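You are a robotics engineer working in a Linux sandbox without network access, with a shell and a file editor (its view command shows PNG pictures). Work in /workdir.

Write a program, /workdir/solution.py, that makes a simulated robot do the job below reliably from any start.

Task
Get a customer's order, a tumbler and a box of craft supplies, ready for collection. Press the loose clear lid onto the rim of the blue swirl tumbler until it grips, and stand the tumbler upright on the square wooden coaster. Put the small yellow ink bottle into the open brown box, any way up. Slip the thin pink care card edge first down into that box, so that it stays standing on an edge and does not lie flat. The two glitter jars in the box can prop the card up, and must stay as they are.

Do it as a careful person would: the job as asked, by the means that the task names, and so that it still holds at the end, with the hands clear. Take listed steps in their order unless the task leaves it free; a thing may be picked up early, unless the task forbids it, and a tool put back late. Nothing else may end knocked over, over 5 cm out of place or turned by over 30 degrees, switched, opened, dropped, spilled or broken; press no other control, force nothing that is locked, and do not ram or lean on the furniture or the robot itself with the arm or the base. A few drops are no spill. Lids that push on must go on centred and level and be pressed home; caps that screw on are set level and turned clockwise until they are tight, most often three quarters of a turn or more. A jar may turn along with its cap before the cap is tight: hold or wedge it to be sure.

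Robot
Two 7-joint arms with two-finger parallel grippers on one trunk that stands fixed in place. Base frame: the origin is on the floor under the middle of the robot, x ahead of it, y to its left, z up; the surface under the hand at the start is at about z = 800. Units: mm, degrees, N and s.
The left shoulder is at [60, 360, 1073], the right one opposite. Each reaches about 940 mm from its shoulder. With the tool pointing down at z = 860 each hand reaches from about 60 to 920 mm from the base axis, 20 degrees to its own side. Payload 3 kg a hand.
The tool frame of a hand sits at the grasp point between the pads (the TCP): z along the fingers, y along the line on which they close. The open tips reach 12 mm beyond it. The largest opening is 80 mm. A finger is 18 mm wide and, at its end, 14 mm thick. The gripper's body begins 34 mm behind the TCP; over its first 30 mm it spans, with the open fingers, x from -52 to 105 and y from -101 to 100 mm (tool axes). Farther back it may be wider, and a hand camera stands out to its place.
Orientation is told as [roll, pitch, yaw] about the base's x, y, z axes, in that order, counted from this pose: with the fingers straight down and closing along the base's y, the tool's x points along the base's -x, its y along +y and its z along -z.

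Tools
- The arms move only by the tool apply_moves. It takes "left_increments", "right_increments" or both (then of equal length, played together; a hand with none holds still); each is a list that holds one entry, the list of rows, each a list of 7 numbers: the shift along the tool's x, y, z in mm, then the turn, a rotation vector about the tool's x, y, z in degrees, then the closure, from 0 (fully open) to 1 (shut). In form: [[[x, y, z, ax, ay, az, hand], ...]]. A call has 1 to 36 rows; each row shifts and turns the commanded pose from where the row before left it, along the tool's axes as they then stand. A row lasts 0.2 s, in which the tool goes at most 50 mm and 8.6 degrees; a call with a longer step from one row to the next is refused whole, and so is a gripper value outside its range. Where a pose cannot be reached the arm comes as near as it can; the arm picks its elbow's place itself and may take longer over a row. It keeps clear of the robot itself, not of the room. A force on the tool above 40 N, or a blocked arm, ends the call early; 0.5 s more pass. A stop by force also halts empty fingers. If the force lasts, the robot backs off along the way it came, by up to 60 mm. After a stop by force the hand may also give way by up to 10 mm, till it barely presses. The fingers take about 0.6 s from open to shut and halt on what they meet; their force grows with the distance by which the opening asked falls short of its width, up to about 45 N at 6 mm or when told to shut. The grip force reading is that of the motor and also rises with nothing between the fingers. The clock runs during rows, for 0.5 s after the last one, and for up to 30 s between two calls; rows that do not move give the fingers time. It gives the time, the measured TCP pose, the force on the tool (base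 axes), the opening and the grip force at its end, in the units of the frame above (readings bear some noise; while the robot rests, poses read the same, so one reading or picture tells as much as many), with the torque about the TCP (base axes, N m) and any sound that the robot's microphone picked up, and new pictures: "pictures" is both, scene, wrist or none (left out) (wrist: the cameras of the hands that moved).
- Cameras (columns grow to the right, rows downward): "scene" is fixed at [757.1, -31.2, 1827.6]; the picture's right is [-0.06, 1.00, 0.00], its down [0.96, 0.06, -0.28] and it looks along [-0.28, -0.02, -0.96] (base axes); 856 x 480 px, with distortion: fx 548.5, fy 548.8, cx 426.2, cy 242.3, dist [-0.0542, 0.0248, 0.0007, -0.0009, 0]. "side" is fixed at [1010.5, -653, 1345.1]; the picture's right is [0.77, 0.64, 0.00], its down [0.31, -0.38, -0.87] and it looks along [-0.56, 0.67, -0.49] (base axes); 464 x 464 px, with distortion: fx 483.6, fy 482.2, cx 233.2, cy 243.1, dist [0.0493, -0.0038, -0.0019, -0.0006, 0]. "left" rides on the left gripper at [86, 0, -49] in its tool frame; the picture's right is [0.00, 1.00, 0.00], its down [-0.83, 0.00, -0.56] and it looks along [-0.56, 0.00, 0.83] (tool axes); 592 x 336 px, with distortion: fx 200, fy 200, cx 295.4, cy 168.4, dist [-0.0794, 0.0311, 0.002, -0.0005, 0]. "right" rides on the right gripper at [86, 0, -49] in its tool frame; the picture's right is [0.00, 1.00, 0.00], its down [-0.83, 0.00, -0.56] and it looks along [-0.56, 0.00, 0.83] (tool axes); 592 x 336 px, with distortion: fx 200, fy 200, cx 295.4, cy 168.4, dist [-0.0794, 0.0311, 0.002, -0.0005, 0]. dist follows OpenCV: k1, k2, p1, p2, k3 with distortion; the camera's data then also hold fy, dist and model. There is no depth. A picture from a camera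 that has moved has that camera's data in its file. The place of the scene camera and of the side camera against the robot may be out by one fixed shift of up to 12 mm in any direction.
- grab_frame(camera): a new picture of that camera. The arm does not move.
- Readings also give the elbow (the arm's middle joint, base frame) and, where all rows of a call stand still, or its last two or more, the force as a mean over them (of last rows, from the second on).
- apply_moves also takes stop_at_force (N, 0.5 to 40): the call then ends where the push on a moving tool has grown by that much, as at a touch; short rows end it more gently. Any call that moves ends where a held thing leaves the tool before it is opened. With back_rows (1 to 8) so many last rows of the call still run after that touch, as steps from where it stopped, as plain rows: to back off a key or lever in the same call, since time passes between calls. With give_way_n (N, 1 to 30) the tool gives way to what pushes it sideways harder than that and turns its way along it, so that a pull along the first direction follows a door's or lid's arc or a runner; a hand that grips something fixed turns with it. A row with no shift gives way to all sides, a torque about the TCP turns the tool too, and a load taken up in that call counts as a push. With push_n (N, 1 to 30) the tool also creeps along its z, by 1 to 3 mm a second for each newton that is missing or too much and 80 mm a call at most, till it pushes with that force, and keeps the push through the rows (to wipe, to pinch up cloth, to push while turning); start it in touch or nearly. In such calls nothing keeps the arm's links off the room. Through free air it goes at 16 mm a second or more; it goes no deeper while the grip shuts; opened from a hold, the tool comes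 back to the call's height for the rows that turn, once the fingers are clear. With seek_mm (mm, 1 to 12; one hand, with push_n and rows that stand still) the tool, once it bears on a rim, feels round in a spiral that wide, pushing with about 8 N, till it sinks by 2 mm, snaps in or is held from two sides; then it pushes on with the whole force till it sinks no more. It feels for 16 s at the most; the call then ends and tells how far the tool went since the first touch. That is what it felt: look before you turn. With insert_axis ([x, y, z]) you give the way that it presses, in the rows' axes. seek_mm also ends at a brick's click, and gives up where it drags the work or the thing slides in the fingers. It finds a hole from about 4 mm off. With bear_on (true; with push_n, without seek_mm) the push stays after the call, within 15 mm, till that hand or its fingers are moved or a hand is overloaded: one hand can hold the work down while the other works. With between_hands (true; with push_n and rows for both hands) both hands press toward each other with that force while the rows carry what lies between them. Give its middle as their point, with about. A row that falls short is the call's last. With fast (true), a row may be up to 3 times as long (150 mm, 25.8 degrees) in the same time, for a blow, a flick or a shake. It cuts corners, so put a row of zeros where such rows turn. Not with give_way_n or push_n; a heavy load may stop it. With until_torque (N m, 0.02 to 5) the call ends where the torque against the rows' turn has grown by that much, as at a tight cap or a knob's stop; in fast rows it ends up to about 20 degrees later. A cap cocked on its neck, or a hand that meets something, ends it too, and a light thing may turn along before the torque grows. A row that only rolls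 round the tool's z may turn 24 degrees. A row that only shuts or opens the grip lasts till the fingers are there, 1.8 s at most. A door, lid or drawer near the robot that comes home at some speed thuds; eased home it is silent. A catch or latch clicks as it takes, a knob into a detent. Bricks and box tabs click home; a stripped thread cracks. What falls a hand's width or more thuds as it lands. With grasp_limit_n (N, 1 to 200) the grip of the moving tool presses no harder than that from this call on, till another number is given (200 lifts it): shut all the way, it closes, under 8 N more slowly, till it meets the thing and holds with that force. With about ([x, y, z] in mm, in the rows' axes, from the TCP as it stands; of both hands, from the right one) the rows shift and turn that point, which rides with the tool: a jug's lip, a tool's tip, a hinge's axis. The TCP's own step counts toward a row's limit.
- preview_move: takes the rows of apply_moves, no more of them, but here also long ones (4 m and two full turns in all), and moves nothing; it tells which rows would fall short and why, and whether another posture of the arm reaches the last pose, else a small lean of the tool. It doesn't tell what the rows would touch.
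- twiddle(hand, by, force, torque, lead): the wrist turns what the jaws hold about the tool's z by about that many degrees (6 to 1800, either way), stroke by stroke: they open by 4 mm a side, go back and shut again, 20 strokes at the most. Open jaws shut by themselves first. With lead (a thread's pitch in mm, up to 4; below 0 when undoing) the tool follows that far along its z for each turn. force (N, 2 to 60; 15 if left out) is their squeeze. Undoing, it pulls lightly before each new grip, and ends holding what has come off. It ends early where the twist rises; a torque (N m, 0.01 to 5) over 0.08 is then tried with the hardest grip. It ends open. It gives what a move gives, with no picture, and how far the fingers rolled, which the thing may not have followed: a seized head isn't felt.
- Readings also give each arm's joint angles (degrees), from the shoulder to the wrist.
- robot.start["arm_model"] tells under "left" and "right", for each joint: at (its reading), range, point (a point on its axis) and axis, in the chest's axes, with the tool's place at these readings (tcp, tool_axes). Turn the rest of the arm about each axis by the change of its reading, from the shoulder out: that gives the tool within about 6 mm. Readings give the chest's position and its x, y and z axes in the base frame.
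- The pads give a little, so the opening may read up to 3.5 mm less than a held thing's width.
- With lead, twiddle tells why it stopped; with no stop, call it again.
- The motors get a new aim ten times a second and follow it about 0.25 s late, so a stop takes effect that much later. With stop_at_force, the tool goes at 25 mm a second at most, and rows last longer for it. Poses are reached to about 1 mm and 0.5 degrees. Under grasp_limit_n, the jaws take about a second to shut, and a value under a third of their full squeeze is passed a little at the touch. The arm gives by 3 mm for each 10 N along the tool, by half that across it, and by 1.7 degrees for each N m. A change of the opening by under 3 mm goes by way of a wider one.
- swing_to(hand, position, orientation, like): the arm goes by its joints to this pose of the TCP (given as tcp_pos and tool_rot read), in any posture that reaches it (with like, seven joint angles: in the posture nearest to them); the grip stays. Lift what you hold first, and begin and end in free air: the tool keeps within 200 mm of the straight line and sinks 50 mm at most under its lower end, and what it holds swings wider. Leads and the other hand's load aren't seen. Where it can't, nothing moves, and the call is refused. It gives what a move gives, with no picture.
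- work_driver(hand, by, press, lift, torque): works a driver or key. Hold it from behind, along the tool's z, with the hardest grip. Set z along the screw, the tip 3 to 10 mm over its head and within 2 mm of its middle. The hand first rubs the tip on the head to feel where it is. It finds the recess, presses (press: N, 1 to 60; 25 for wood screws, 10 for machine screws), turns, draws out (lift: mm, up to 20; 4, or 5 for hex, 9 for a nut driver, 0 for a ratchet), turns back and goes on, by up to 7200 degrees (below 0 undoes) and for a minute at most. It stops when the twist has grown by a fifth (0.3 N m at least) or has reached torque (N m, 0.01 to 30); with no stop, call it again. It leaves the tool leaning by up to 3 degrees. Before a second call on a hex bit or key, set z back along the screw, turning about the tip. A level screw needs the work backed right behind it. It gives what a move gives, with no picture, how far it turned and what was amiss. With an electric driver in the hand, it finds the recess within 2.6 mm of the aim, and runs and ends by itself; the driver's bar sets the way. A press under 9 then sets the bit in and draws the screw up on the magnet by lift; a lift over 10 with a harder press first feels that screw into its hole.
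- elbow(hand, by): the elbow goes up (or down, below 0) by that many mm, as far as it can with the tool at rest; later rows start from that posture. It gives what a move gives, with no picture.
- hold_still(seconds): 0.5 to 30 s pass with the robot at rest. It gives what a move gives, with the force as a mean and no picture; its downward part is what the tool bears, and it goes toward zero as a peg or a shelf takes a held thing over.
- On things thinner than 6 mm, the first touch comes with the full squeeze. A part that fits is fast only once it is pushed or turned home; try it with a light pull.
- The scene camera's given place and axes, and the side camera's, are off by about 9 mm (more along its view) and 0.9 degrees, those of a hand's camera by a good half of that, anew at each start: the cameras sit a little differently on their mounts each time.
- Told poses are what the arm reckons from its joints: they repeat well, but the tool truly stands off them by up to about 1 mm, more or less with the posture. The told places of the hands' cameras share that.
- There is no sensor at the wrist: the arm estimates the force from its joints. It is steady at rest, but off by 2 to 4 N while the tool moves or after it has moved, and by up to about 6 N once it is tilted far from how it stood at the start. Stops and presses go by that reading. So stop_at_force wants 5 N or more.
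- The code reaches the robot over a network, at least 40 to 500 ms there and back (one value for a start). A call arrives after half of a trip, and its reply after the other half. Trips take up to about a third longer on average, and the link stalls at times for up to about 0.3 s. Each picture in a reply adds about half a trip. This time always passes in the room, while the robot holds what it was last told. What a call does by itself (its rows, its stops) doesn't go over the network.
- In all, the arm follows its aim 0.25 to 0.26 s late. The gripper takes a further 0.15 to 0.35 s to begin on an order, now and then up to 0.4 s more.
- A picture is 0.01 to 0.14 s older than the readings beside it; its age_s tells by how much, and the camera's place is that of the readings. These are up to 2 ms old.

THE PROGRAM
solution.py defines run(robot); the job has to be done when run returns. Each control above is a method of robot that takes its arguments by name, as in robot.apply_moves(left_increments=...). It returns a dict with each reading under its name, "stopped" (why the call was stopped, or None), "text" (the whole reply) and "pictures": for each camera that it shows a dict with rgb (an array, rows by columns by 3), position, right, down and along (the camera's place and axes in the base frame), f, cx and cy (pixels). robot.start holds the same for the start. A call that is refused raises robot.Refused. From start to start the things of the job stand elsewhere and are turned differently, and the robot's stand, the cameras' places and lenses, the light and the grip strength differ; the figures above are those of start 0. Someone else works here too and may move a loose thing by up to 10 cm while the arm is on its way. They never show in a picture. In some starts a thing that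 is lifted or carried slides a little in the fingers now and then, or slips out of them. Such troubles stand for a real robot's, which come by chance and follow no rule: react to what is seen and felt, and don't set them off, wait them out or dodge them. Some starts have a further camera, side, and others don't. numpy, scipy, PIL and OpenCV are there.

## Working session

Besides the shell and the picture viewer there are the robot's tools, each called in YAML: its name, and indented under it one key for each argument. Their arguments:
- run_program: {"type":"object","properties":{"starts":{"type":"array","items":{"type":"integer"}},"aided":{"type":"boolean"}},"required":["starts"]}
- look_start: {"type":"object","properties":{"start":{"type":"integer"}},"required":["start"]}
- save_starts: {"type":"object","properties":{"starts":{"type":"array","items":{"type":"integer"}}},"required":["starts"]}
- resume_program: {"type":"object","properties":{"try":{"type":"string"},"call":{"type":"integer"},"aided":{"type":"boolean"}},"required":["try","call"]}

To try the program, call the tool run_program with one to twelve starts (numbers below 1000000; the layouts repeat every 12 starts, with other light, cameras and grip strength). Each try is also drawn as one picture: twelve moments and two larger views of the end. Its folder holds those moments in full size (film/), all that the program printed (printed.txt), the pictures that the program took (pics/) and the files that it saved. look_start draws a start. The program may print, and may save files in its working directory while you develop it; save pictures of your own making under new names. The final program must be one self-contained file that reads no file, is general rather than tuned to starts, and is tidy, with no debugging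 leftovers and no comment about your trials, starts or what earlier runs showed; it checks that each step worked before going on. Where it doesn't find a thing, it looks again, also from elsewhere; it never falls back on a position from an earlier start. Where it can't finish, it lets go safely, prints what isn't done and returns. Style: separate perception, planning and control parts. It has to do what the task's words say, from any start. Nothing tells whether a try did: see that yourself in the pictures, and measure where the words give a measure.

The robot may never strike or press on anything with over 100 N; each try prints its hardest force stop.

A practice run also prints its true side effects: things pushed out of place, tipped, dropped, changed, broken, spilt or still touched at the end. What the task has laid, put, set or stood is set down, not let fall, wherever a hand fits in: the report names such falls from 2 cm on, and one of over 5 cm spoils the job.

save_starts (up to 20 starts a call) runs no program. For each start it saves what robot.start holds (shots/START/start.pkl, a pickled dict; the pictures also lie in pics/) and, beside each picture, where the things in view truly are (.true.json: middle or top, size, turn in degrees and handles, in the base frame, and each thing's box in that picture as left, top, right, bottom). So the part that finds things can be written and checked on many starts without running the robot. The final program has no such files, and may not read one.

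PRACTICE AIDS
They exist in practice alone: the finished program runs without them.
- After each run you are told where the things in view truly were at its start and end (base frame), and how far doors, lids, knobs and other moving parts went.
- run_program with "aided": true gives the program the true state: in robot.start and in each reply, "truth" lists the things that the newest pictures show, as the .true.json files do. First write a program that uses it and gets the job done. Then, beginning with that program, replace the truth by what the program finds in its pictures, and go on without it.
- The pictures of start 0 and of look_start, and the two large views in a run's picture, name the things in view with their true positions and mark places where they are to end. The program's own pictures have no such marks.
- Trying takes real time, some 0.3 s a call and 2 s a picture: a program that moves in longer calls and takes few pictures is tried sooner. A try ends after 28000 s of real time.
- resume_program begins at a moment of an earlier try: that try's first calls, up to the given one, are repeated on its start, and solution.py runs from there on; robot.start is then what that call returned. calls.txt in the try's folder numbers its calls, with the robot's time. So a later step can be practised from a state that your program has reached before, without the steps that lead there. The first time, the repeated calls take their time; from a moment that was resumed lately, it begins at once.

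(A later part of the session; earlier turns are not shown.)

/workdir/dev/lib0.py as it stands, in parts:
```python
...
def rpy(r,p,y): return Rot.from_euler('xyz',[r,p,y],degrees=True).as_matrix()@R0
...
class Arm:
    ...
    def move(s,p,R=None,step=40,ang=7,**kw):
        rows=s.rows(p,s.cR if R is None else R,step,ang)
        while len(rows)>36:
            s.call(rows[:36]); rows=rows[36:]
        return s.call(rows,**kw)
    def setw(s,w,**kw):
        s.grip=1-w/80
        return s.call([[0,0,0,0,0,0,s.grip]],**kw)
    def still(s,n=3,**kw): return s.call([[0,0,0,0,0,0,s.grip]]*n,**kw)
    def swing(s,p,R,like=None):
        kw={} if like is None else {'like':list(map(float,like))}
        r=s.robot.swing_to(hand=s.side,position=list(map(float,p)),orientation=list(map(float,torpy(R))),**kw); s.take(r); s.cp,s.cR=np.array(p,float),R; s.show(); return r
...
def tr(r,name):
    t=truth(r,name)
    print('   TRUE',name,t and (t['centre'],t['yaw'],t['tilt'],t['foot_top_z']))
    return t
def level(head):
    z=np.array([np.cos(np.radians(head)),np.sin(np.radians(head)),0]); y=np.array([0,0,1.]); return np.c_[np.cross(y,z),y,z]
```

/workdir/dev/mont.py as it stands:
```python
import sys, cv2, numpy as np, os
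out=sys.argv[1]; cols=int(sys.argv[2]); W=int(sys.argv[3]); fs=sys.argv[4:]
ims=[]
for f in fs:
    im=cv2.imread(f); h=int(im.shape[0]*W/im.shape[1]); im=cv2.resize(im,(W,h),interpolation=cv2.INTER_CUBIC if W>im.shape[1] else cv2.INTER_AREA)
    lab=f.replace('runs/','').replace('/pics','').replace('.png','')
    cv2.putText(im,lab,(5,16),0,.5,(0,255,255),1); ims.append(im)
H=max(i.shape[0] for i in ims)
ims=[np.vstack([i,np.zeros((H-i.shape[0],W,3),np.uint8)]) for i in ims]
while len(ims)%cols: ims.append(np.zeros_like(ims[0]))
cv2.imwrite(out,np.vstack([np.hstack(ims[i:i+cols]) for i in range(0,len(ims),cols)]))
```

View /workdir/dev/m.png

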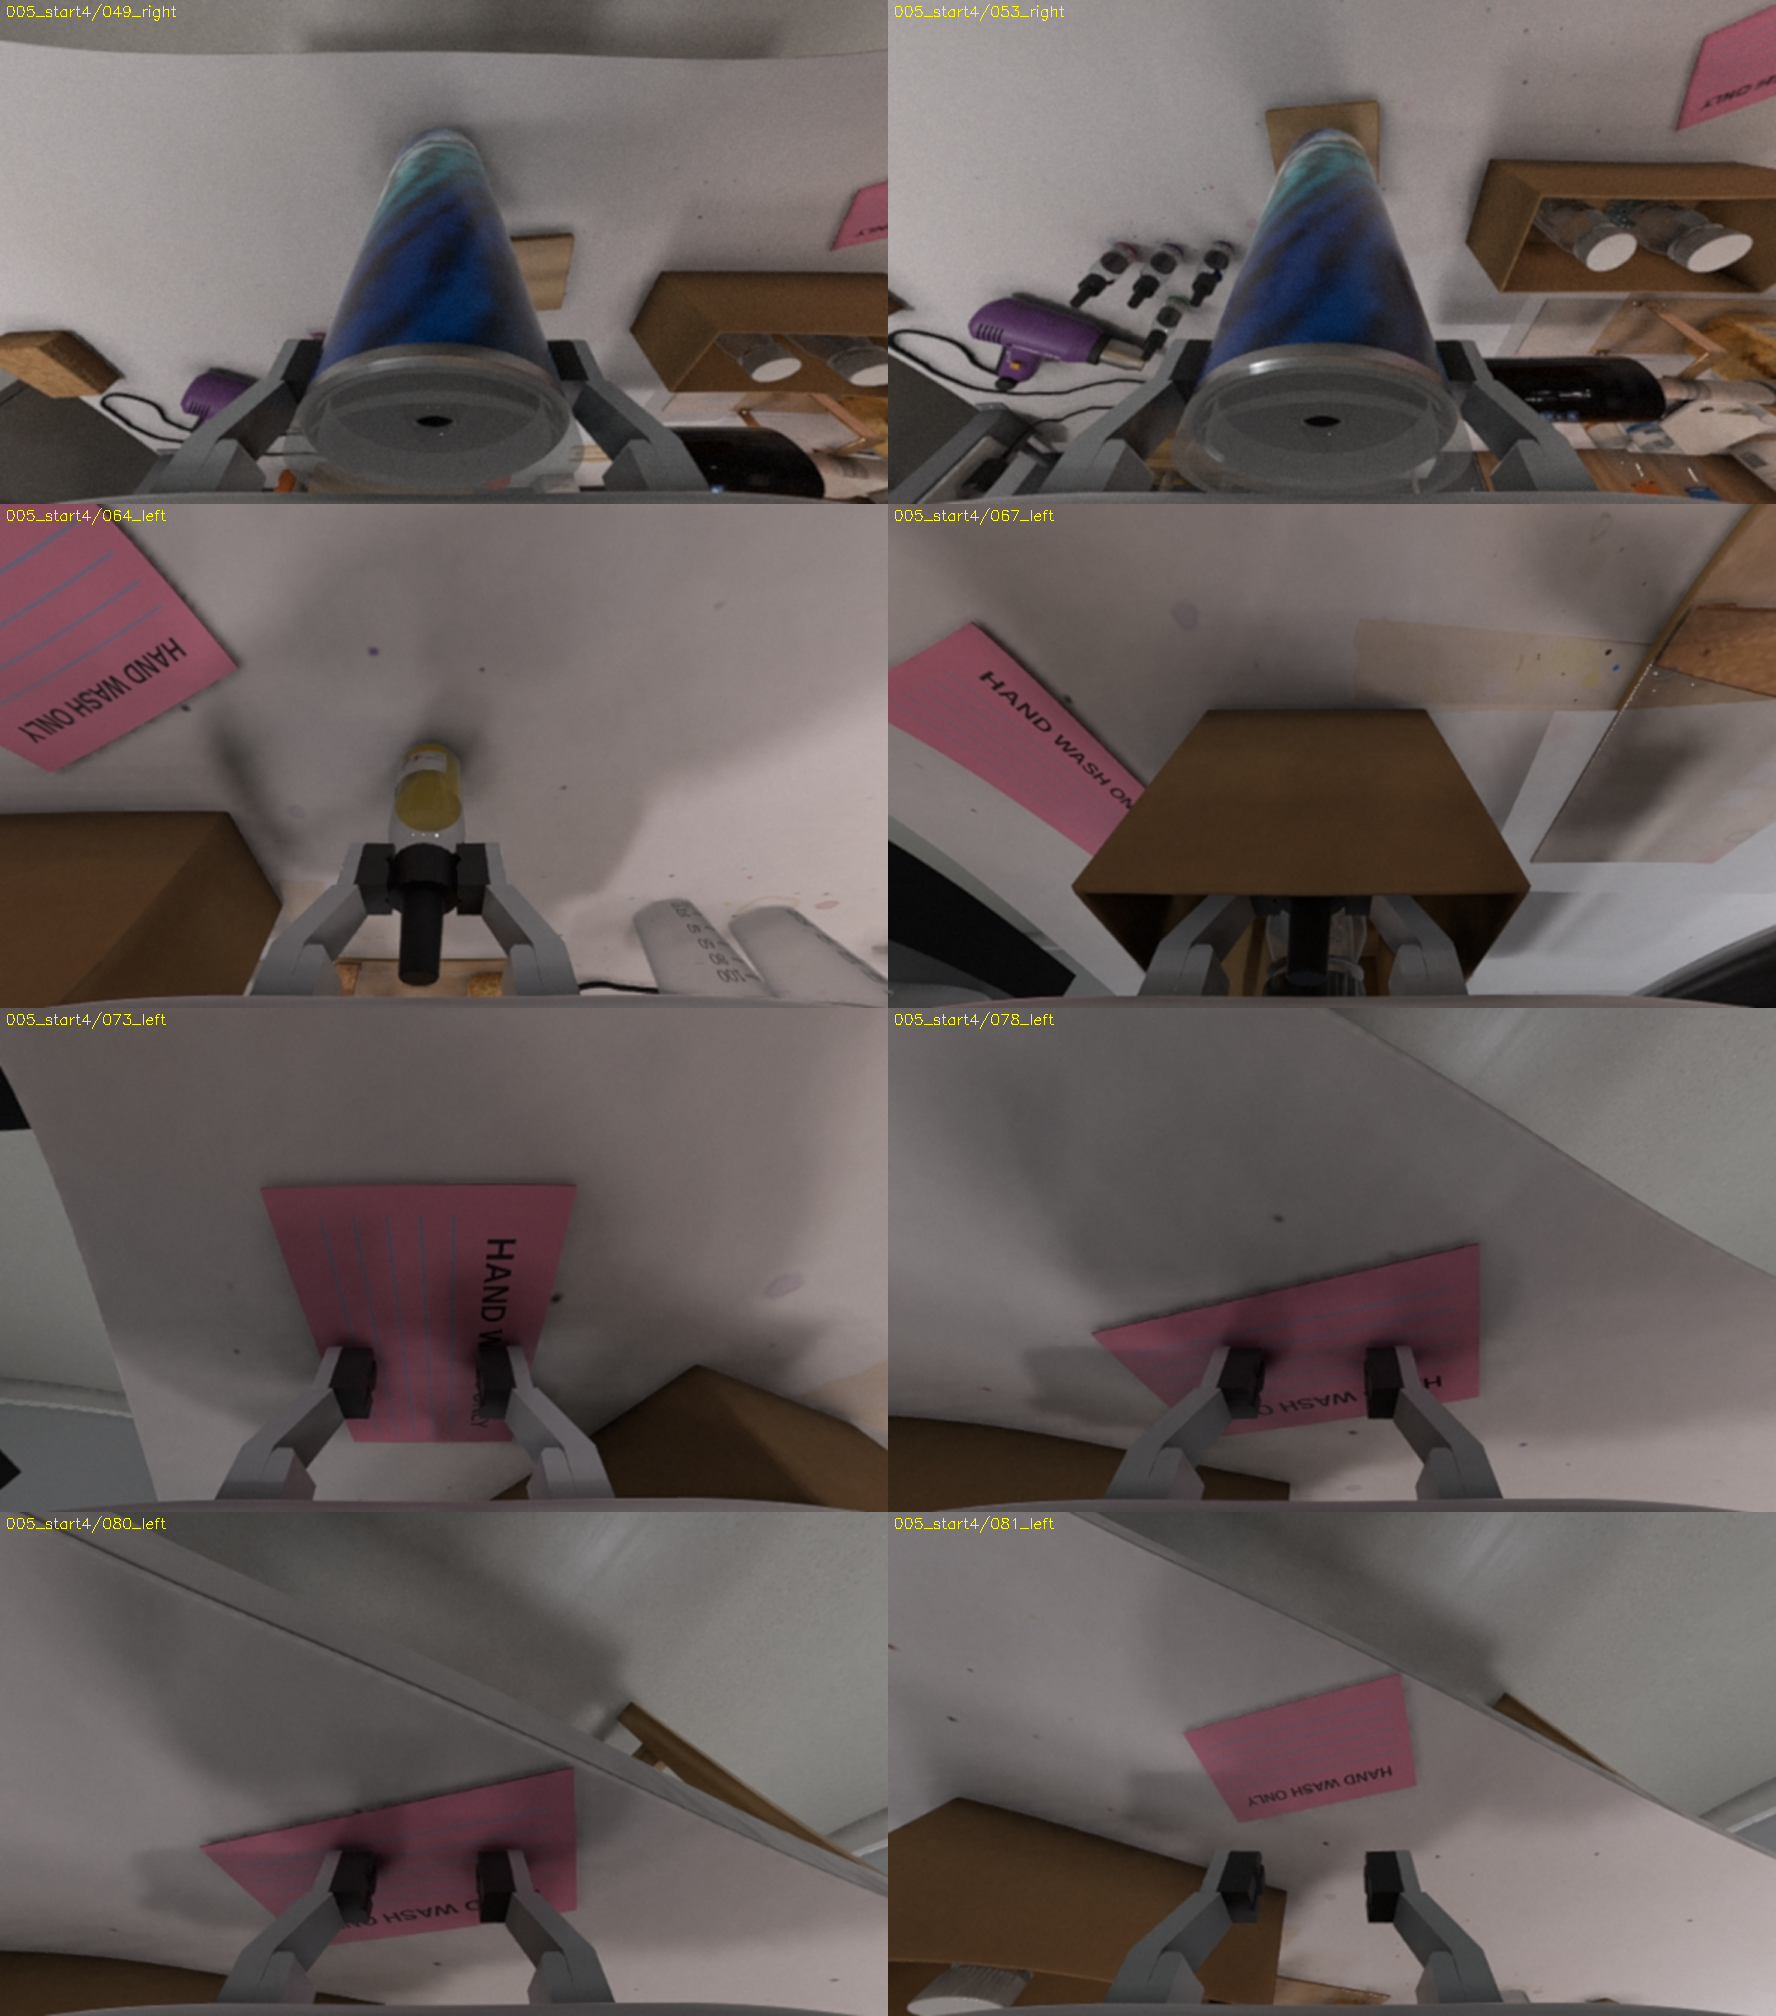

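```bash
cd /workdir; cat dev/lib0.py > solution.py; cat >> solution.py <<'E'
def run(robot):
    L=Arm(robot,'left'); L.grip=1
    L.move([526,145,860],rpy(0,0,40)); L.setw(80)
    L.move([526,145,822]); L.still()
    L.move([526,145,805],step=1,stop_at_force=6); tr(L.r,'care card'); z=L.p[2]
    L.move([526,145,z-5]); L.still()
    L.move([520,145,z-5],rpy(0,0,75),ang=4,pictures='wrist'); tr(L.r,'care card')
    L.move([520,145,z-5],rpy(0,0,115),ang=4,pictures='wrist'); t=tr(L.r,'care card')
    L.move([520,145,860]); t=tr(L.r,'care card')
    c=np.array(t['centre']); yaw=t['yaw']
    L.move([c[0],c[1],860],rpy(0,0,yaw)); L.setw(30)
    L.move([c[0],c[1],822]); L.move([c[0],c[1],805],step=1,stop_at_force=6); z=L.p[2]
    L.move([c[0],c[1],z-5]); L.still()
    L.move([474,c[1],z-5],step=5,pictures='wrist'); tr(L.r,'care card')
    L.move([474,c[1],z+10]); L.move([474,c[1],900],pictures='wrist'); t=tr(L.r,'care card')
    c=np.array(t['centre']); yaw=t['yaw']
    R=level(yaw); g=c-R[:,2]*(63.5-12); g[2]=801
    L.move([430,c[1],1000])
    L.swing(g-R[:,2]*50+[0,0,130],R,like=[40,40,10,145,-110,100,90])
    L.move(g-R[:,2]*50,R,step=20,stop_at_force=8,pictures='both')
    robot.grab_frame(camera='side')
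    L.move(g,R,step=5,stop_at_force=6,pictures='both')
    L.setw(0,grasp_limit_n=200,pictures='wrist'); tr(L.r,'care card')
    L.move(g+[0,0,30],step=5,pictures='wrist'); tr(L.r,'care card')
    L.move(g+[60,0,200],step=20,pictures='both'); tr(L.r,'care card')
    L.swing([540,100,1080],rpy(0,0,90),like=[20,10,10,110,0,60,110])
    L.still(pictures='both'); tr(L.r,'care card')
    robot.grab_frame(camera='side')
E
```

```text
(no output)
```

resume_program:
  try: "006_start4"
  call: 91
  aided: true

```text
start 4: the program ran to its end; ended at 234 s after 30 calls; force stops 0; side effects: care card is still touched; picture: runs/007_start4/film.png
truly, at the start (base frame, mm): blue swirl tumbler middle [539.0, -324.0, 908.0], turned -177.0 degrees; wooden coaster middle [654.0, -236.0, 806.0], turned -85.0 degrees; yellow ink bottle middle [620.0, 290.0, 843.0], turned 0.0 degrees; packing box middle [700.0, 50.0, 844.0], turned -90.0 degrees; care card middle [560.0, 140.0, 801.0], turned -66.0 degrees; gift carton top [700.0, 50.0, 804.0], turned -90.0 degrees; ink bottle cap middle [620.0, 290.0, 873.0], turned 0.0 degrees; lid middle [700.0, 95.0, 887.0], turned -90.0 degrees; lid middle [700.0, 5.0, 887.0], turned -90.0 degrees; turner switch middle [900.0, 354.0, 941.0], turned to -12.0 degrees (shut -12.0, open 12.0); glitter jar middle [700.0, 95.0, 847.0], turned -90.0 degrees; ink bottle cap middle [765.0, -246.0, 873.0], turned -86.0 degrees; ink bottle cap middle [761.0, -301.0, 873.0], turned -71.0 degrees; ink bottle cap middle [760.0, -358.0, 873.0], turned -70.0 degrees; drive socket middle [900.0, 303.0, 896.0], turned to 0.0 degrees (shut 0.0, open 360.0)
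truly, at the end (base frame, mm): blue swirl tumbler middle [654.0, -236.0, 920.0], turned -177.0 degrees; wooden coaster middle [654.0, -236.0, 806.0], turned -85.0 degrees; yellow ink bottle middle [705.0, 145.0, 847.0], turned -91.0 degrees; packing box middle [705.0, 50.0, 844.0], turned -91.0 degrees; care card middle [539.0, 100.0, 1029.0], turned 145.0 degrees; gift carton top [705.0, 50.0, 804.0], turned -91.0 degrees; lid middle [705.0, 95.0, 887.0], turned -91.0 degrees; lid middle [703.0, 5.0, 887.0], turned -91.0 degrees; ink bottle cap middle [705.0, 145.0, 877.0], turned -91.0 degrees; tumbler lid middle [653.0, -236.0, 1030.0], turned -90.0 degrees; glitter jar middle [705.0, 95.0, 847.0], turned -91.0 degrees; glitter jar middle [703.0, 5.0, 847.0], turned -91.0 degrees; turner arm middle [900.0, 145.0, 896.0], turned 90.0 degrees; black tumbler middle [900.0, 34.0, 895.0], turned 90.0 degrees; ink bottle cap middle [760.0, -358.0, 873.0], turned -70.0 degrees; ink bottle cap middle [763.0, -419.0, 873.0], turned -90.0 degrees
truly, parts that move: turner switch turns from -12 (shut) to 12 (open) degrees: -12 at the start, -12 to -12 on the way, -12 at the end; drive socket turns from 0 (shut) to 360 (open) degrees: 0 at the start, 0 to 0 on the way, 0 at the end
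  26  27  24]
     > stopped in row 11 (left hand): the force on the tool changed by as much as was asked; the commanded pose now lies on the row's line, as far along as the tool got
left t 202.1 [524.1 139.5 814.2] err [ 0.1 -0.5  4.7] [0.0, -0.3, 16.9] F [-1.7 -1.8 12.4] w 29.9 0.1 q [ 57  25 -28 133  26  27  24]
left t 203.4 [524.4 139.5 814.2] err [ 0.4 -0.5  4.7] [0.0, -0.3, 16.9] F [-1.1 -2.1 12.4] w 29.9 0.1 q [ 57  25 -28 133  26  27  24]
left t 206.1 [476.2 140.  814.5] err [2.2 0.  5. ] [-0.1, -0.3, 17.0] F [ 4.8 -1.6 13.6] w 29.9 0.1 q [ 61  20 -29 142  25  22  27]
   TRUE care card ([479.0, 140.0, 801.0], 17.0, 0, [800.0, 802.0])
left t 207.1 [473.9 140.7 824. ] err [-0.1  0.7 -0.5] [0.2, 0.0, 16.9] F [ 0.3 -2.   1.8] w 30.1 0.1 q [ 62  18 -30 142  22  24  29]
left t 208.2 [473.8 140.8 899.6] err [-0.2  0.8 -0.4] [0.2, -0.1, 17.0] F [ 0.1 -1.   0.8] w 30.1 0.2 q [ 68   4 -39 143   5  33  41]
   TRUE care card ([478.0, 140.0, 801.0], 17.0, 0, [800.0, 802.0])
left t 209.6 [ 430.3  141.5 1000. ] err [ 0.3  1.5 -0. ] [0.1, -0.2, 17.0] F [ 0.4 -1.7  0.2] w 30.1 0.1 q [ 67 -18 -37 146 -14  50  58]
left t 212.5 [381.3 110.4 931.2] err [0.4 0.1 0.2] [90.1, 0.2, -72.8] F [4.3 3.9 0.1] w 30.1 0.1 q [ 31  13  36 155 -98  96  75]
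left t 218.4 [381.3 110.1 800.5] err [ 0.4 -0.2 -0.5] [90.1, 0.1, -72.8] F [5.9 3.2 0.4] w 30.1 0.1 q [  38   42   27  144 -104  108   88]
left t 221.6 [428.8 124.8 800.9] err [ 0.  -0.1 -0.1] [90.1, 0.1, -72.8] F [3.5 0.6 0.2] w 30.1 0.0 q [  34   41   23  143 -112  104   86]
left t 223.1 [428.7 124.8 801. ] err [-0.1 -0.1 -0. ] [90.1, 0.1, -72.8] F [3.9 0.5 0.4] w 1.8 22.7 q [  34   41   23  143 -112  104   86]
   TRUE care card ([478.0, 140.0, 802.0], 17.0, 1, [800.0, 804.0])
left t 225.1 [428.9 125.  830.5] err [ 0.1  0.1 -0.5] [90.1, 0.1, -72.8] F [ 4.8  3.9 -1.8] w 1.8 22.7 q [  33   35   24  146 -110  102   84]
   TRUE care card ([478.0, 140.0, 831.0], 17.0, 1, [829.0, 833.0])
left t 227.9 [ 488.4  124.1 1000.8] err [-0.4 -0.8 -0.2] [90.0, 0.2, -72.8] F [ 3.4  3.6 -2.4] w 1.8 22.9 q [  26    2   24  151 -111   81   64]
   TRUE care card ([538.0, 140.0, 1001.0], 17.0, 1, [999.0, 1003.0])
left t 232.4 [ 539.9   99.6 1080.7] err [-0.1 -0.4  0.7] [0.0, 0.0, 89.9] F [ 0.  -2.9 -0.2] w 1.8 23.7 q [ 13  -1  15 118   0  63 118]
left t 233.7 [ 539.8   99.8 1080.5] err [-0.2 -0.2  0.5] [0.1, 0.0, 89.9] F [ 0.1 -2.9  0. ] w 1.8 23.2 q [ 13  -1  15 118   0  63 118]
   TRUE care card ([539.0, 100.0, 1029.0], 145.0, 89, [965.0, 1093.0])
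```

```bash
cd /workdir; R=$(ls -d runs/*| tail -1); echo $R; cat $R/printed.txt | cut -c1-170 | head -80; ls $R/pics/*.png | xargs -n1 basename | xargs;  tail -3 $R/calls.txt
```

```text
runs/007_start4
left t 175.3 [527.1 144.3 861.1] err [ 1.1 -0.7  1.1] [-0.2, 0.2, 40.3] F [-0.5 -1.8 -0.1] w 0.0 15.7 q [ 33  15  -8 135   4  30  62]
left t 176.8 [527.  144.6 860.8] err [ 1.  -0.4  0.8] [-0.1, 0.1, 40.1] F [-0.5 -1.7  0.8] w 80.0 0.0 q [ 33  15  -8 135   4  30  62]
left t 177.7 [527.2 144.7 823.2] err [ 1.2 -0.3  1.2] [-0.1, 0.1, 40.1] F [-1.5 -2.2  0.6] w 80.0 0.1 q [ 32  20  -7 134   6  26  61]
left t 179.0 [527.  144.8 822.8] err [ 1.  -0.2  0.8] [-0.1, 0.1, 40.1] F [-1.3 -2.4 -0.4] w 80.0 0.1 q [ 32  20  -7 134   6  26  61]
left t 182.0 [526.7 144.9 814.6] err [0. 0. 0.] [0.0, 0.1, 40.1] F [-0.8 -0.9  0.4] w 80.0 0.2 q [ 32  22  -6 134   6  25  61]
     > stopped in row 12 (left hand): the force on the tool changed by as much as was asked; the commanded pose now lies on the row's line, as far along as the tool got
   TRUE care card ([527.0, 145.0, 801.0], -50.0, 0, [800.0, 802.0])
left t 182.9 [526.8 144.8 814.4] err [ 0.8 -0.2  4.8] [0.0, 0.0, 40.1] F [-1.7  0.1 10.6] w 80.0 0.0 q [ 32  22  -7 134   6  24  61]
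left t 184.2 [526.9 144.7 814.4] err [ 0.9 -0.3  4.8] [0.0, 0.0, 40.1] F [-1.3 -0.4 10.9] w 80.0 0.0 q [ 32  22  -7 134   6  24  61]
left t 186.7 [521.5 143.7 814.5] err [ 1.5 -1.3  4.9] [-0.1, -0.1, 74.3] F [ 3.  -0.9 11.8] w 79.8 0.1 q [ 40  22 -13 135  12  24  91]
   TRUE care card ([521.0, 142.0, 801.0], -18.0, 0, [800.0, 802.0])
left t 189.5 [521.6 143.8 814.5] err [ 1.6 -1.2  4.9] [0.0, 0.4, 114.5] F [-0.6  0.1 11.1] w 80.0 0.0 q [ 60  25 -32 134  30  27 118]
   TRUE care card ([524.0, 140.0, 801.0], 17.0, 0, [800.0, 802.0])
left t 190.7 [519.7 145.3 860.1] err [-0.3  0.3  0.1] [0.1, 0.3, 114.8] F [2.3 0.1 0.9] w 80.0 0.1 q [ 76  22 -48 135  30  34 118]
   TRUE care card ([524.0, 140.0, 801.0], 17.0, 0, [800.0, 802.0])
left t 194.2 [524.1 139.9 859.8] err [ 0.1 -0.1 -0.2] [0.2, -0.3, 16.8] F [1.5 0.1 2. ] w 80.0 0.1 q [ 59  18 -32 134  18  31  30]
left t 197.3 [524.1 139.9 859.9] err [ 0.1 -0.1 -0.1] [0.2, -0.3, 16.9] F [0.8 0.2 2.1] w 30.1 0.0 q [ 59  18 -32 134  18  31  30]
left t 198.2 [523.8 140.  821.9] err [-0.2  0.  -0.1] [0.1, -0.3, 16.9] F [ 1.8 -0.9  1.9] w 30.1 0.1 q [ 58  24 -30 134  25  28  25]
left t 201.2 [523.9 139.6 814.5] err [0. 0. 0.] [0.1, -0.3, 16.9] F [ 1.8 -1.6  1.7] w 29.9 0.1 q [ 57  25 -29 133  26  27  24]
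     > stopped in row 11 (left hand): the force on the tool changed by as much as was asked; the commanded pose now lies on the row's line, as far along as the tool got
left t 202.1 [524.1 139.5 814.2] err [ 0.1 -0.5  4.7] [0.0, -0.3, 16.9] F [-1.7 -1.8 12.4] w 29.9 0.1 q [ 57  25 -28 133  26  27  24]
left t 203.4 [524.4 139.5 814.2] err [ 0.4 -0.5  4.7] [0.0, -0.3, 16.9] F [-1.1 -2.1 12.4] w 29.9 0.1 q [ 57  25 -28 133  26  27  24]
left t 206.1 [476.2 140.  814.5] err [2.2 0.  5. ] [-0.1, -0.3, 17.0] F [ 4.8 -1.6 13.6] w 29.9 0.1 q [ 61  20 -29 142  25  22  27]
   TRUE care card ([479.0, 140.0, 801.0], 17.0, 0, [800.0, 802.0])
left t 207.1 [473.9 140.7 824. ] err [-0.1  0.7 -0.5] [0.2, 0.0, 16.9] F [ 0.3 -2.   1.8] w 30.1 0.1 q [ 62  18 -30 142  22  24  29]
left t 208.2 [473.8 140.8 899.6] err [-0.2  0.8 -0.4] [0.2, -0.1, 17.0] F [ 0.1 -1.   0.8] w 30.1 0.2 q [ 68   4 -39 143   5  33  41]
   TRUE care card ([478.0, 140.0, 801.0], 17.0, 0, [800.0, 802.0])
left t 209.6 [ 430.3  141.5 1000. ] err [ 0.3  1.5 -0. ] [0.1, -0.2, 17.0] F [ 0.4 -1.7  0.2] w 30.1 0.1 q [ 67 -18 -37 146 -14  50  58]
left t 212.5 [381.3 110.4 931.2] err [0.4 0.1 0.2] [90.1, 0.2, -72.8] F [4.3 3.9 0.1] w 30.1 0.1 q [ 31  13  36 155 -98  96  75]
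left t 218.4 [381.3 110.1 800.5] err [ 0.4 -0.2 -0.5] [90.1, 0.1, -72.8] F [5.9 3.2 0.4] w 30.1 0.1 q [  38   42   27  144 -104  108   88]
left t 221.6 [428.8 124.8 800.9] err [ 0.  -0.1 -0.1] [90.1, 0.1, -72.8] F [3.5 0.6 0.2] w 30.1 0.0 q [  34   41   23  143 -112  104   86]
left t 223.1 [428.7 124.8 801. ] err [-0.1 -0.1 -0. ] [90.1, 0.1, -72.8] F [3.9 0.5 0.4] w 1.8 22.7 q [  34   41   23  143 -112  104   86]
   TRUE care card ([478.0, 140.0, 802.0], 17.0, 1, [800.0, 804.0])
left t 225.1 [428.9 125.  830.5] err [ 0.1  0.1 -0.5] [90.1, 0.1, -72.8] F [ 4.8  3.9 -1.8] w 1.8 22.7 q [  33   35   24  146 -110  102   84]
   TRUE care card ([478.0, 140.0, 831.0], 17.0, 1, [829.0, 833.0])
left t 227.9 [ 488.4  124.1 1000.8] err [-0.4 -0.8 -0.2] [90.0, 0.2, -72.8] F [ 3.4  3.6 -2.4] w 1.8 22.9 q [  26    2   24  151 -111   81   64]
   TRUE care card ([538.0, 140.0, 1001.0], 17.0, 1, [999.0, 1003.0])
left t 232.4 [ 539.9   99.6 1080.7] err [-0.1 -0.4  0.7] [0.0, 0.0, 89.9] F [ 0.  -2.9 -0.2] w 1.8 23.7 q [ 13  -1  15 118   0  63 118]
left t 233.7 [ 539.8   99.8 1080.5] err [-0.2 -0.2  0.5] [0.1, 0.0, 89.9] F [ 0.1 -2.9  0. ] w 1.8 23.2 q [ 13  -1  15 118   0  63 118]
   TRUE care card ([539.0, 100.0, 1029.0], 145.0, 89, [965.0, 1093.0])
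128_left.png 129_left.png 139_left.png 141_left.png 145_left.png 145_scene.png 146_side.png 147_left.png 147_scene.png 148_left.png 149_left.png 150_left.png 150_scene.png 152_left.png 152_scene.png 153_side.png
119 232.4 s swing_to
120 233.7 s apply_moves
121 234.1 s grab_frame
```

```bash
cd /workdir; P=runs/007_start4/pics; python3 dev/mont.py dev/m.png 2 888 $P/141_left.png $P/145_left.png $P/147_left.png $P/149_left.png $P/152_left.png $P/147_scene.png; python3 dev/mont.py dev/m2.png 2 800 $P/146_side.png $P/153_side.png
cat dev/lib0.py > solution.py; cat >> solution.py <<'E'
def run(robot):
    L=Arm(robot,'left'); L.grip=1
    R=rpy(0,0,-91)
    L.move([600,100,1080],R)
    L.move([704-35,50,1030],pictures='both'); tr(L.r,'care card')
    L.move([704-35,50,930],step=5,stop_at_force=6,pictures='wrist'); tr(L.r,'care card')
    L.move([704-35,50,910],step=1,stop_at_force=5,pictures='wrist'); tr(L.r,'care card')
    L.setw(30,pictures='both'); tr(L.r,'care card')
    L.move([704-35,50,1000],step=10,pictures='both'); tr(L.r,'care card')
    L.still(10);tr(L.r,'care card')
    L.move([640,50,1030],rpy(0,0,0),pictures='both'); tr(L.r,'care card')
    robot.grab_frame(camera='side')
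E
```

```text
(no output)
```

resume_program:
  try: "007_start4"
  call: 121
  aided: true

```text
start 4: the program ran to its end; ended at 267 s after 15 calls; force stops 0; side effects: none; picture: runs/008_start4/film.png
truly, at the start (base frame, mm): blue swirl tumbler middle [539.0, -324.0, 908.0], turned -177.0 degrees; wooden coaster middle [654.0, -236.0, 806.0], turned -85.0 degrees; yellow ink bottle middle [620.0, 290.0, 843.0], turned 0.0 degrees; packing box middle [700.0, 50.0, 844.0], turned -90.0 degrees; care card middle [560.0, 140.0, 801.0], turned -66.0 degrees; gift carton top [700.0, 50.0, 804.0], turned -90.0 degrees; ink bottle cap middle [620.0, 290.0, 873.0], turned 0.0 degrees; lid middle [700.0, 95.0, 887.0], turned -90.0 degrees; lid middle [700.0, 5.0, 887.0], turned -90.0 degrees; turner switch middle [900.0, 354.0, 941.0], turned to -12.0 degrees (shut -12.0, open 12.0); glitter jar middle [700.0, 95.0, 847.0], turned -90.0 degrees; ink bottle cap middle [765.0, -246.0, 873.0], turned -86.0 degrees; ink bottle cap middle [761.0, -301.0, 873.0], turned -71.0 degrees; ink bottle cap middle [760.0, -358.0, 873.0], turned -70.0 degrees; drive socket middle [900.0, 303.0, 896.0], turned to 0.0 degrees (shut 0.0, open 360.0)
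truly, at the end (base frame, mm): blue swirl tumbler middle [654.0, -236.0, 920.0], turned -177.0 degrees; wooden coaster middle [654.0, -236.0, 806.0], turned -85.0 degrees; yellow ink bottle middle [705.0, 145.0, 847.0], turned -91.0 degrees; packing box middle [705.0, 50.0, 844.0], turned -91.0 degrees; care card middle [464.0, 89.0, 801.0], turned -12.0 degrees; gift carton top [705.0, 50.0, 804.0], turned -91.0 degrees; lid middle [703.0, 5.0, 887.0], turned -91.0 degrees; lid middle [705.0, 95.0, 887.0], turned -91.0 degrees; ink bottle cap middle [705.0, 145.0, 877.0], turned -91.0 degrees; glitter jar middle [703.0, 5.0, 847.0], turned -91.0 degrees; glitter jar middle [705.0, 95.0, 847.0], turned -91.0 degrees; tumbler lid middle [653.0, -236.0, 1030.0], turned -90.0 degrees; turner arm middle [900.0, 145.0, 896.0], turned 90.0 degrees; black tumbler middle [900.0, 34.0, 895.0], turned 90.0 degrees; ink bottle cap middle [765.0, -246.0, 873.0], turned -86.0 degrees; parchment sheet middle [918.0, -12.0, 801.0], its own corners [[758.0, 174.0, 800.0], [773.0, -211.0, 805.0], [1078.0, -198.0, 805.0], [1062.0, 186.0, 800.0]], 100% lying open
truly, parts that move: turner switch turns from -12 (shut) to 12 (open) degrees: -12 at the start, -12 to -12 on the way, -12 at the end; drive socket turns from 0 (shut) to 360 (open) degrees: 0 at the start, 0 to 0 on the way, 0 at the end
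88.3 1064.2] err [0. 0. 0.] [-1.7, -1.0, 136.1] F [-0.3 -1.3  2.7] w 1.8 23.2 q [-92 -99  59 106  88 121 119]
     > left hand out of reach, approached as far as the arm can: row 8 (row 8: joint 2, 7 at its end (1 is at the shoulder); short by 3.0 mm and 1.0 degrees)
left t 249.7 [ 567.5   85.2 1058.8] err [0. 0. 0.] [-2.5, -1.6, 135.2] F [ 1.2 -1.6  2. ] w 1.8 23.0 q [-92 -99  60 106  88 120 119]
     > left hand out of reach, approached as far as the arm can: row 8 (row 8: joint 2, 7 at its end (1 is at the shoulder); short by 3.0 mm and 1.0 degrees)
left t 252.1 [ 569.4   82.2 1054.5] err [0. 0. 0.] [-2.8, -1.8, 134.8] F [ 1.1 -0.4  2.1] w 1.8 22.7 q [-92 -99  61 106  88 119 119]
     > left hand out of reach, approached as far as the arm can: row 8 (row 8: joint 2, 7 at its end (1 is at the shoulder); short by 3.0 mm and 1.0 degrees)
left t 254.4 [ 571.7   79.5 1049.7] err [0. 0. 0.] [-3.2, -2.1, 134.3] F [ 0.1 -0.3  1.2] w 1.8 22.8 q [-91 -99  61 105  88 118 119]
     > left hand out of reach, approached as far as the arm can: row 8 (row 8: joint 2, 7 at its end (1 is at the shoulder); short by 3.0 mm and 1.0 degrees)
left t 256.7 [ 573.6   76.9 1044.6] err [0. 0. 0.] [-3.6, -2.5, 134.0] F [-0.5 -1.1  0.8] w 1.8 23.5 q [-91 -99  62 105  88 118 119]
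     > left hand out of reach, approached as far as the arm can: row 8 (row 8: joint 2, 7 at its end (1 is at the shoulder); short by 3.0 mm and 1.0 degrees)
   TRUE care card ([574.0, 80.0, 993.0], 90.0, 93, [928.0, 1058.0])
left t 258.1 [ 573.6   76.5 1044.7] err [ 0.  -0.4  0.1] [-3.6, -2.4, 134.0] F [-0.5 -1.9  0.4] w 29.9 0.1 q [-91 -99  62 105  88 118 119]
     > heard: thud
   TRUE care card ([464.0, 89.0, 801.0], -12.0, 180, [800.0, 802.0])
left t 259.2 [ 576.7   74.9 1044. ] err [0. 0. 0.] [-3.6, -2.5, 133.4] F [ 0.1 -1.8  0.3] w 29.9 0.2 q [-92 -99  62 104  88 117 119]
     > left hand out of reach, approached as far as the arm can: row 1 (row 1: joint 2, 7 at its end (1 is at the shoulder); short by 7.0 mm and 0.0 degrees)
   TRUE care card ([464.0, 89.0, 801.0], -12.0, 180, [800.0, 802.0])
left t 262.1 [ 576.8   74.9 1043.9] err [ 0.1  0.  -0.1] [-3.6, -2.5, 133.5] F [ 0.2 -1.6 -0.6] w 29.9 0.0 q [-92 -99  62 104  88 117 119]
   TRUE care card ([464.0, 89.0, 801.0], -12.0, 180, [800.0, 802.0])
left t 266.8 [ 639.9   50.3 1029.4] err [-0.1  0.3 -0.6] [0.1, -0.3, 0.1] F [-1.1 -2.1  0.9] w 29.9 0.0 q [-94 -72  84  91  72  95  -7]
   TRUE care card ([464.0, 89.0, 801.0], -12.0, 180, [800.0, 802.0])
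```

```bash
cd /workdir; R=$(ls -d runs/*| tail -1); echo $R; cat $R/printed.txt | cut -c1-170 | head -80; ls $R/pics/*.png | xargs -n1 basename | xargs;  python3 dev/mont.py dev/m3.png 2 888 $R/pics/*left.png $(ls $R/pics/*scene.png | tail -1)
```

```text
runs/008_start4
left t 239.4 [ 554.6   98.8 1080.5] err [0. 0. 0.] [-0.4, -0.1, 137.6] F [ 1.1 -0.2  0.6] w 1.8 23.4 q [-93 -99  57 108  88 124 119]
     > left hand out of reach, approached as far as the arm can: row 8 (row 8: joint 2, 7 at its end (1 is at the shoulder); short by 4.0 mm and 7.0 degrees)
left t 240.3 [ 556.3   97.6 1079.6] err [0. 0. 0.] [-0.5, -0.1, 137.6] F [ 0.8 -0.2  0.6] w 1.8 23.0 q [-93 -99  57 108  88 124 119]
     > left hand out of reach, approached as far as the arm can: row 1 (row 1: joint 2, 7 at its end (1 is at the shoulder); short by 31.0 mm and 0.0 degrees)
   TRUE care card ([556.0, 98.0, 1028.0], 157.0, 90, [964.0, 1092.0])
left t 241.6 [ 558.8   96.2 1076.9] err [0. 0. 0.] [-0.9, -0.4, 137.1] F [0.4 0.4 0.6] w 1.8 23.0 q [-93 -99  57 107  88 123 119]
     > left hand out of reach, approached as far as the arm can: row 2 (row 2: joint 2, 7 at its end (1 is at the shoulder); short by 6.0 mm and 0.0 degrees)
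left t 242.7 [ 560.4   94.3 1073.1] err [0. 0. 0.] [-0.9, -0.4, 137.1] F [-0.1  0.2  1.2] w 1.8 23.1 q [-93 -99  58 107  89 123 119]
     > left hand out of reach, approached as far as the arm can: row 2 (row 2: joint 2, 7 at its end (1 is at the shoulder); short by 6.0 mm and 0.0 degrees)
   TRUE care card ([560.0, 95.0, 1021.0], 126.0, 90, [957.0, 1086.0])
left t 245.1 [ 562.5   91.6 1068.2] err [0. 0. 0.] [-1.3, -0.7, 136.6] F [ 0.4 -0.7  2.3] w 1.8 22.8 q [-93 -99  58 107  89 122 119]
     > left hand out of reach, approached as far as the arm can: row 8 (row 8: joint 2, 7 at its end (1 is at the shoulder); short by 3.0 mm and 1.0 degrees)
left t 247.4 [ 564.5   88.3 1064.2] err [0. 0. 0.] [-1.7, -1.0, 136.1] F [-0.3 -1.3  2.7] w 1.8 23.2 q [-92 -99  59 106  88 121 119]
     > left hand out of reach, approached as far as the arm can: row 8 (row 8: joint 2, 7 at its end (1 is at the shoulder); short by 3.0 mm and 1.0 degrees)
left t 249.7 [ 567.5   85.2 1058.8] err [0. 0. 0.] [-2.5, -1.6, 135.2] F [ 1.2 -1.6  2. ] w 1.8 23.0 q [-92 -99  60 106  88 120 119]
     > left hand out of reach, approached as far as the arm can: row 8 (row 8: joint 2, 7 at its end (1 is at the shoulder); short by 3.0 mm and 1.0 degrees)
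left t 252.1 [ 569.4   82.2 1054.5] err [0. 0. 0.] [-2.8, -1.8, 134.8] F [ 1.1 -0.4  2.1] w 1.8 22.7 q [-92 -99  61 106  88 119 119]
     > left hand out of reach, approached as far as the arm can: row 8 (row 8: joint 2, 7 at its end (1 is at the shoulder); short by 3.0 mm and 1.0 degrees)
left t 254.4 [ 571.7   79.5 1049.7] err [0. 0. 0.] [-3.2, -2.1, 134.3] F [ 0.1 -0.3  1.2] w 1.8 22.8 q [-91 -99  61 105  88 118 119]
     > left hand out of reach, approached as far as the arm can: row 8 (row 8: joint 2, 7 at its end (1 is at the shoulder); short by 3.0 mm and 1.0 degrees)
left t 256.7 [ 573.6   76.9 1044.6] err [0. 0. 0.] [-3.6, -2.5, 134.0] F [-0.5 -1.1  0.8] w 1.8 23.5 q [-91 -99  62 105  88 118 119]
     > left hand out of reach, approached as far as the arm can: row 8 (row 8: joint 2, 7 at its end (1 is at the shoulder); short by 3.0 mm and 1.0 degrees)
   TRUE care card ([574.0, 80.0, 993.0], 90.0, 93, [928.0, 1058.0])
left t 258.1 [ 573.6   76.5 1044.7] err [ 0.  -0.4  0.1] [-3.6, -2.4, 134.0] F [-0.5 -1.9  0.4] w 29.9 0.1 q [-91 -99  62 105  88 118 119]
     > heard: thud
   TRUE care card ([464.0, 89.0, 801.0], -12.0, 180, [800.0, 802.0])
left t 259.2 [ 576.7   74.9 1044. ] err [0. 0. 0.] [-3.6, -2.5, 133.4] F [ 0.1 -1.8  0.3] w 29.9 0.2 q [-92 -99  62 104  88 117 119]
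     > left hand out of reach, approached as far as the arm can: row 1 (row 1: joint 2, 7 at its end (1 is at the shoulder); short by 7.0 mm and 0.0 degrees)
   TRUE care card ([464.0, 89.0, 801.0], -12.0, 180, [800.0, 802.0])
left t 262.1 [ 576.8   74.9 1043.9] err [ 0.1  0.  -0.1] [-3.6, -2.5, 133.5] F [ 0.2 -1.6 -0.6] w 29.9 0.0 q [-92 -99  62 104  88 117 119]
   TRUE care card ([464.0, 89.0, 801.0], -12.0, 180, [800.0, 802.0])
left t 266.8 [ 639.9   50.3 1029.4] err [-0.1  0.3 -0.6] [0.1, -0.3, 0.1] F [-1.1 -2.1  0.9] w 29.9 0.0 q [-94 -72  84  91  72  95  -7]
   TRUE care card ([464.0, 89.0, 801.0], -12.0, 180, [800.0, 802.0])
156_side.png 158_left.png 158_scene.png 160_left.png 167_left.png 168_left.png 168_scene.png 169_left.png 169_scene.png 171_left.png 171_scene.png 172_side.png
```

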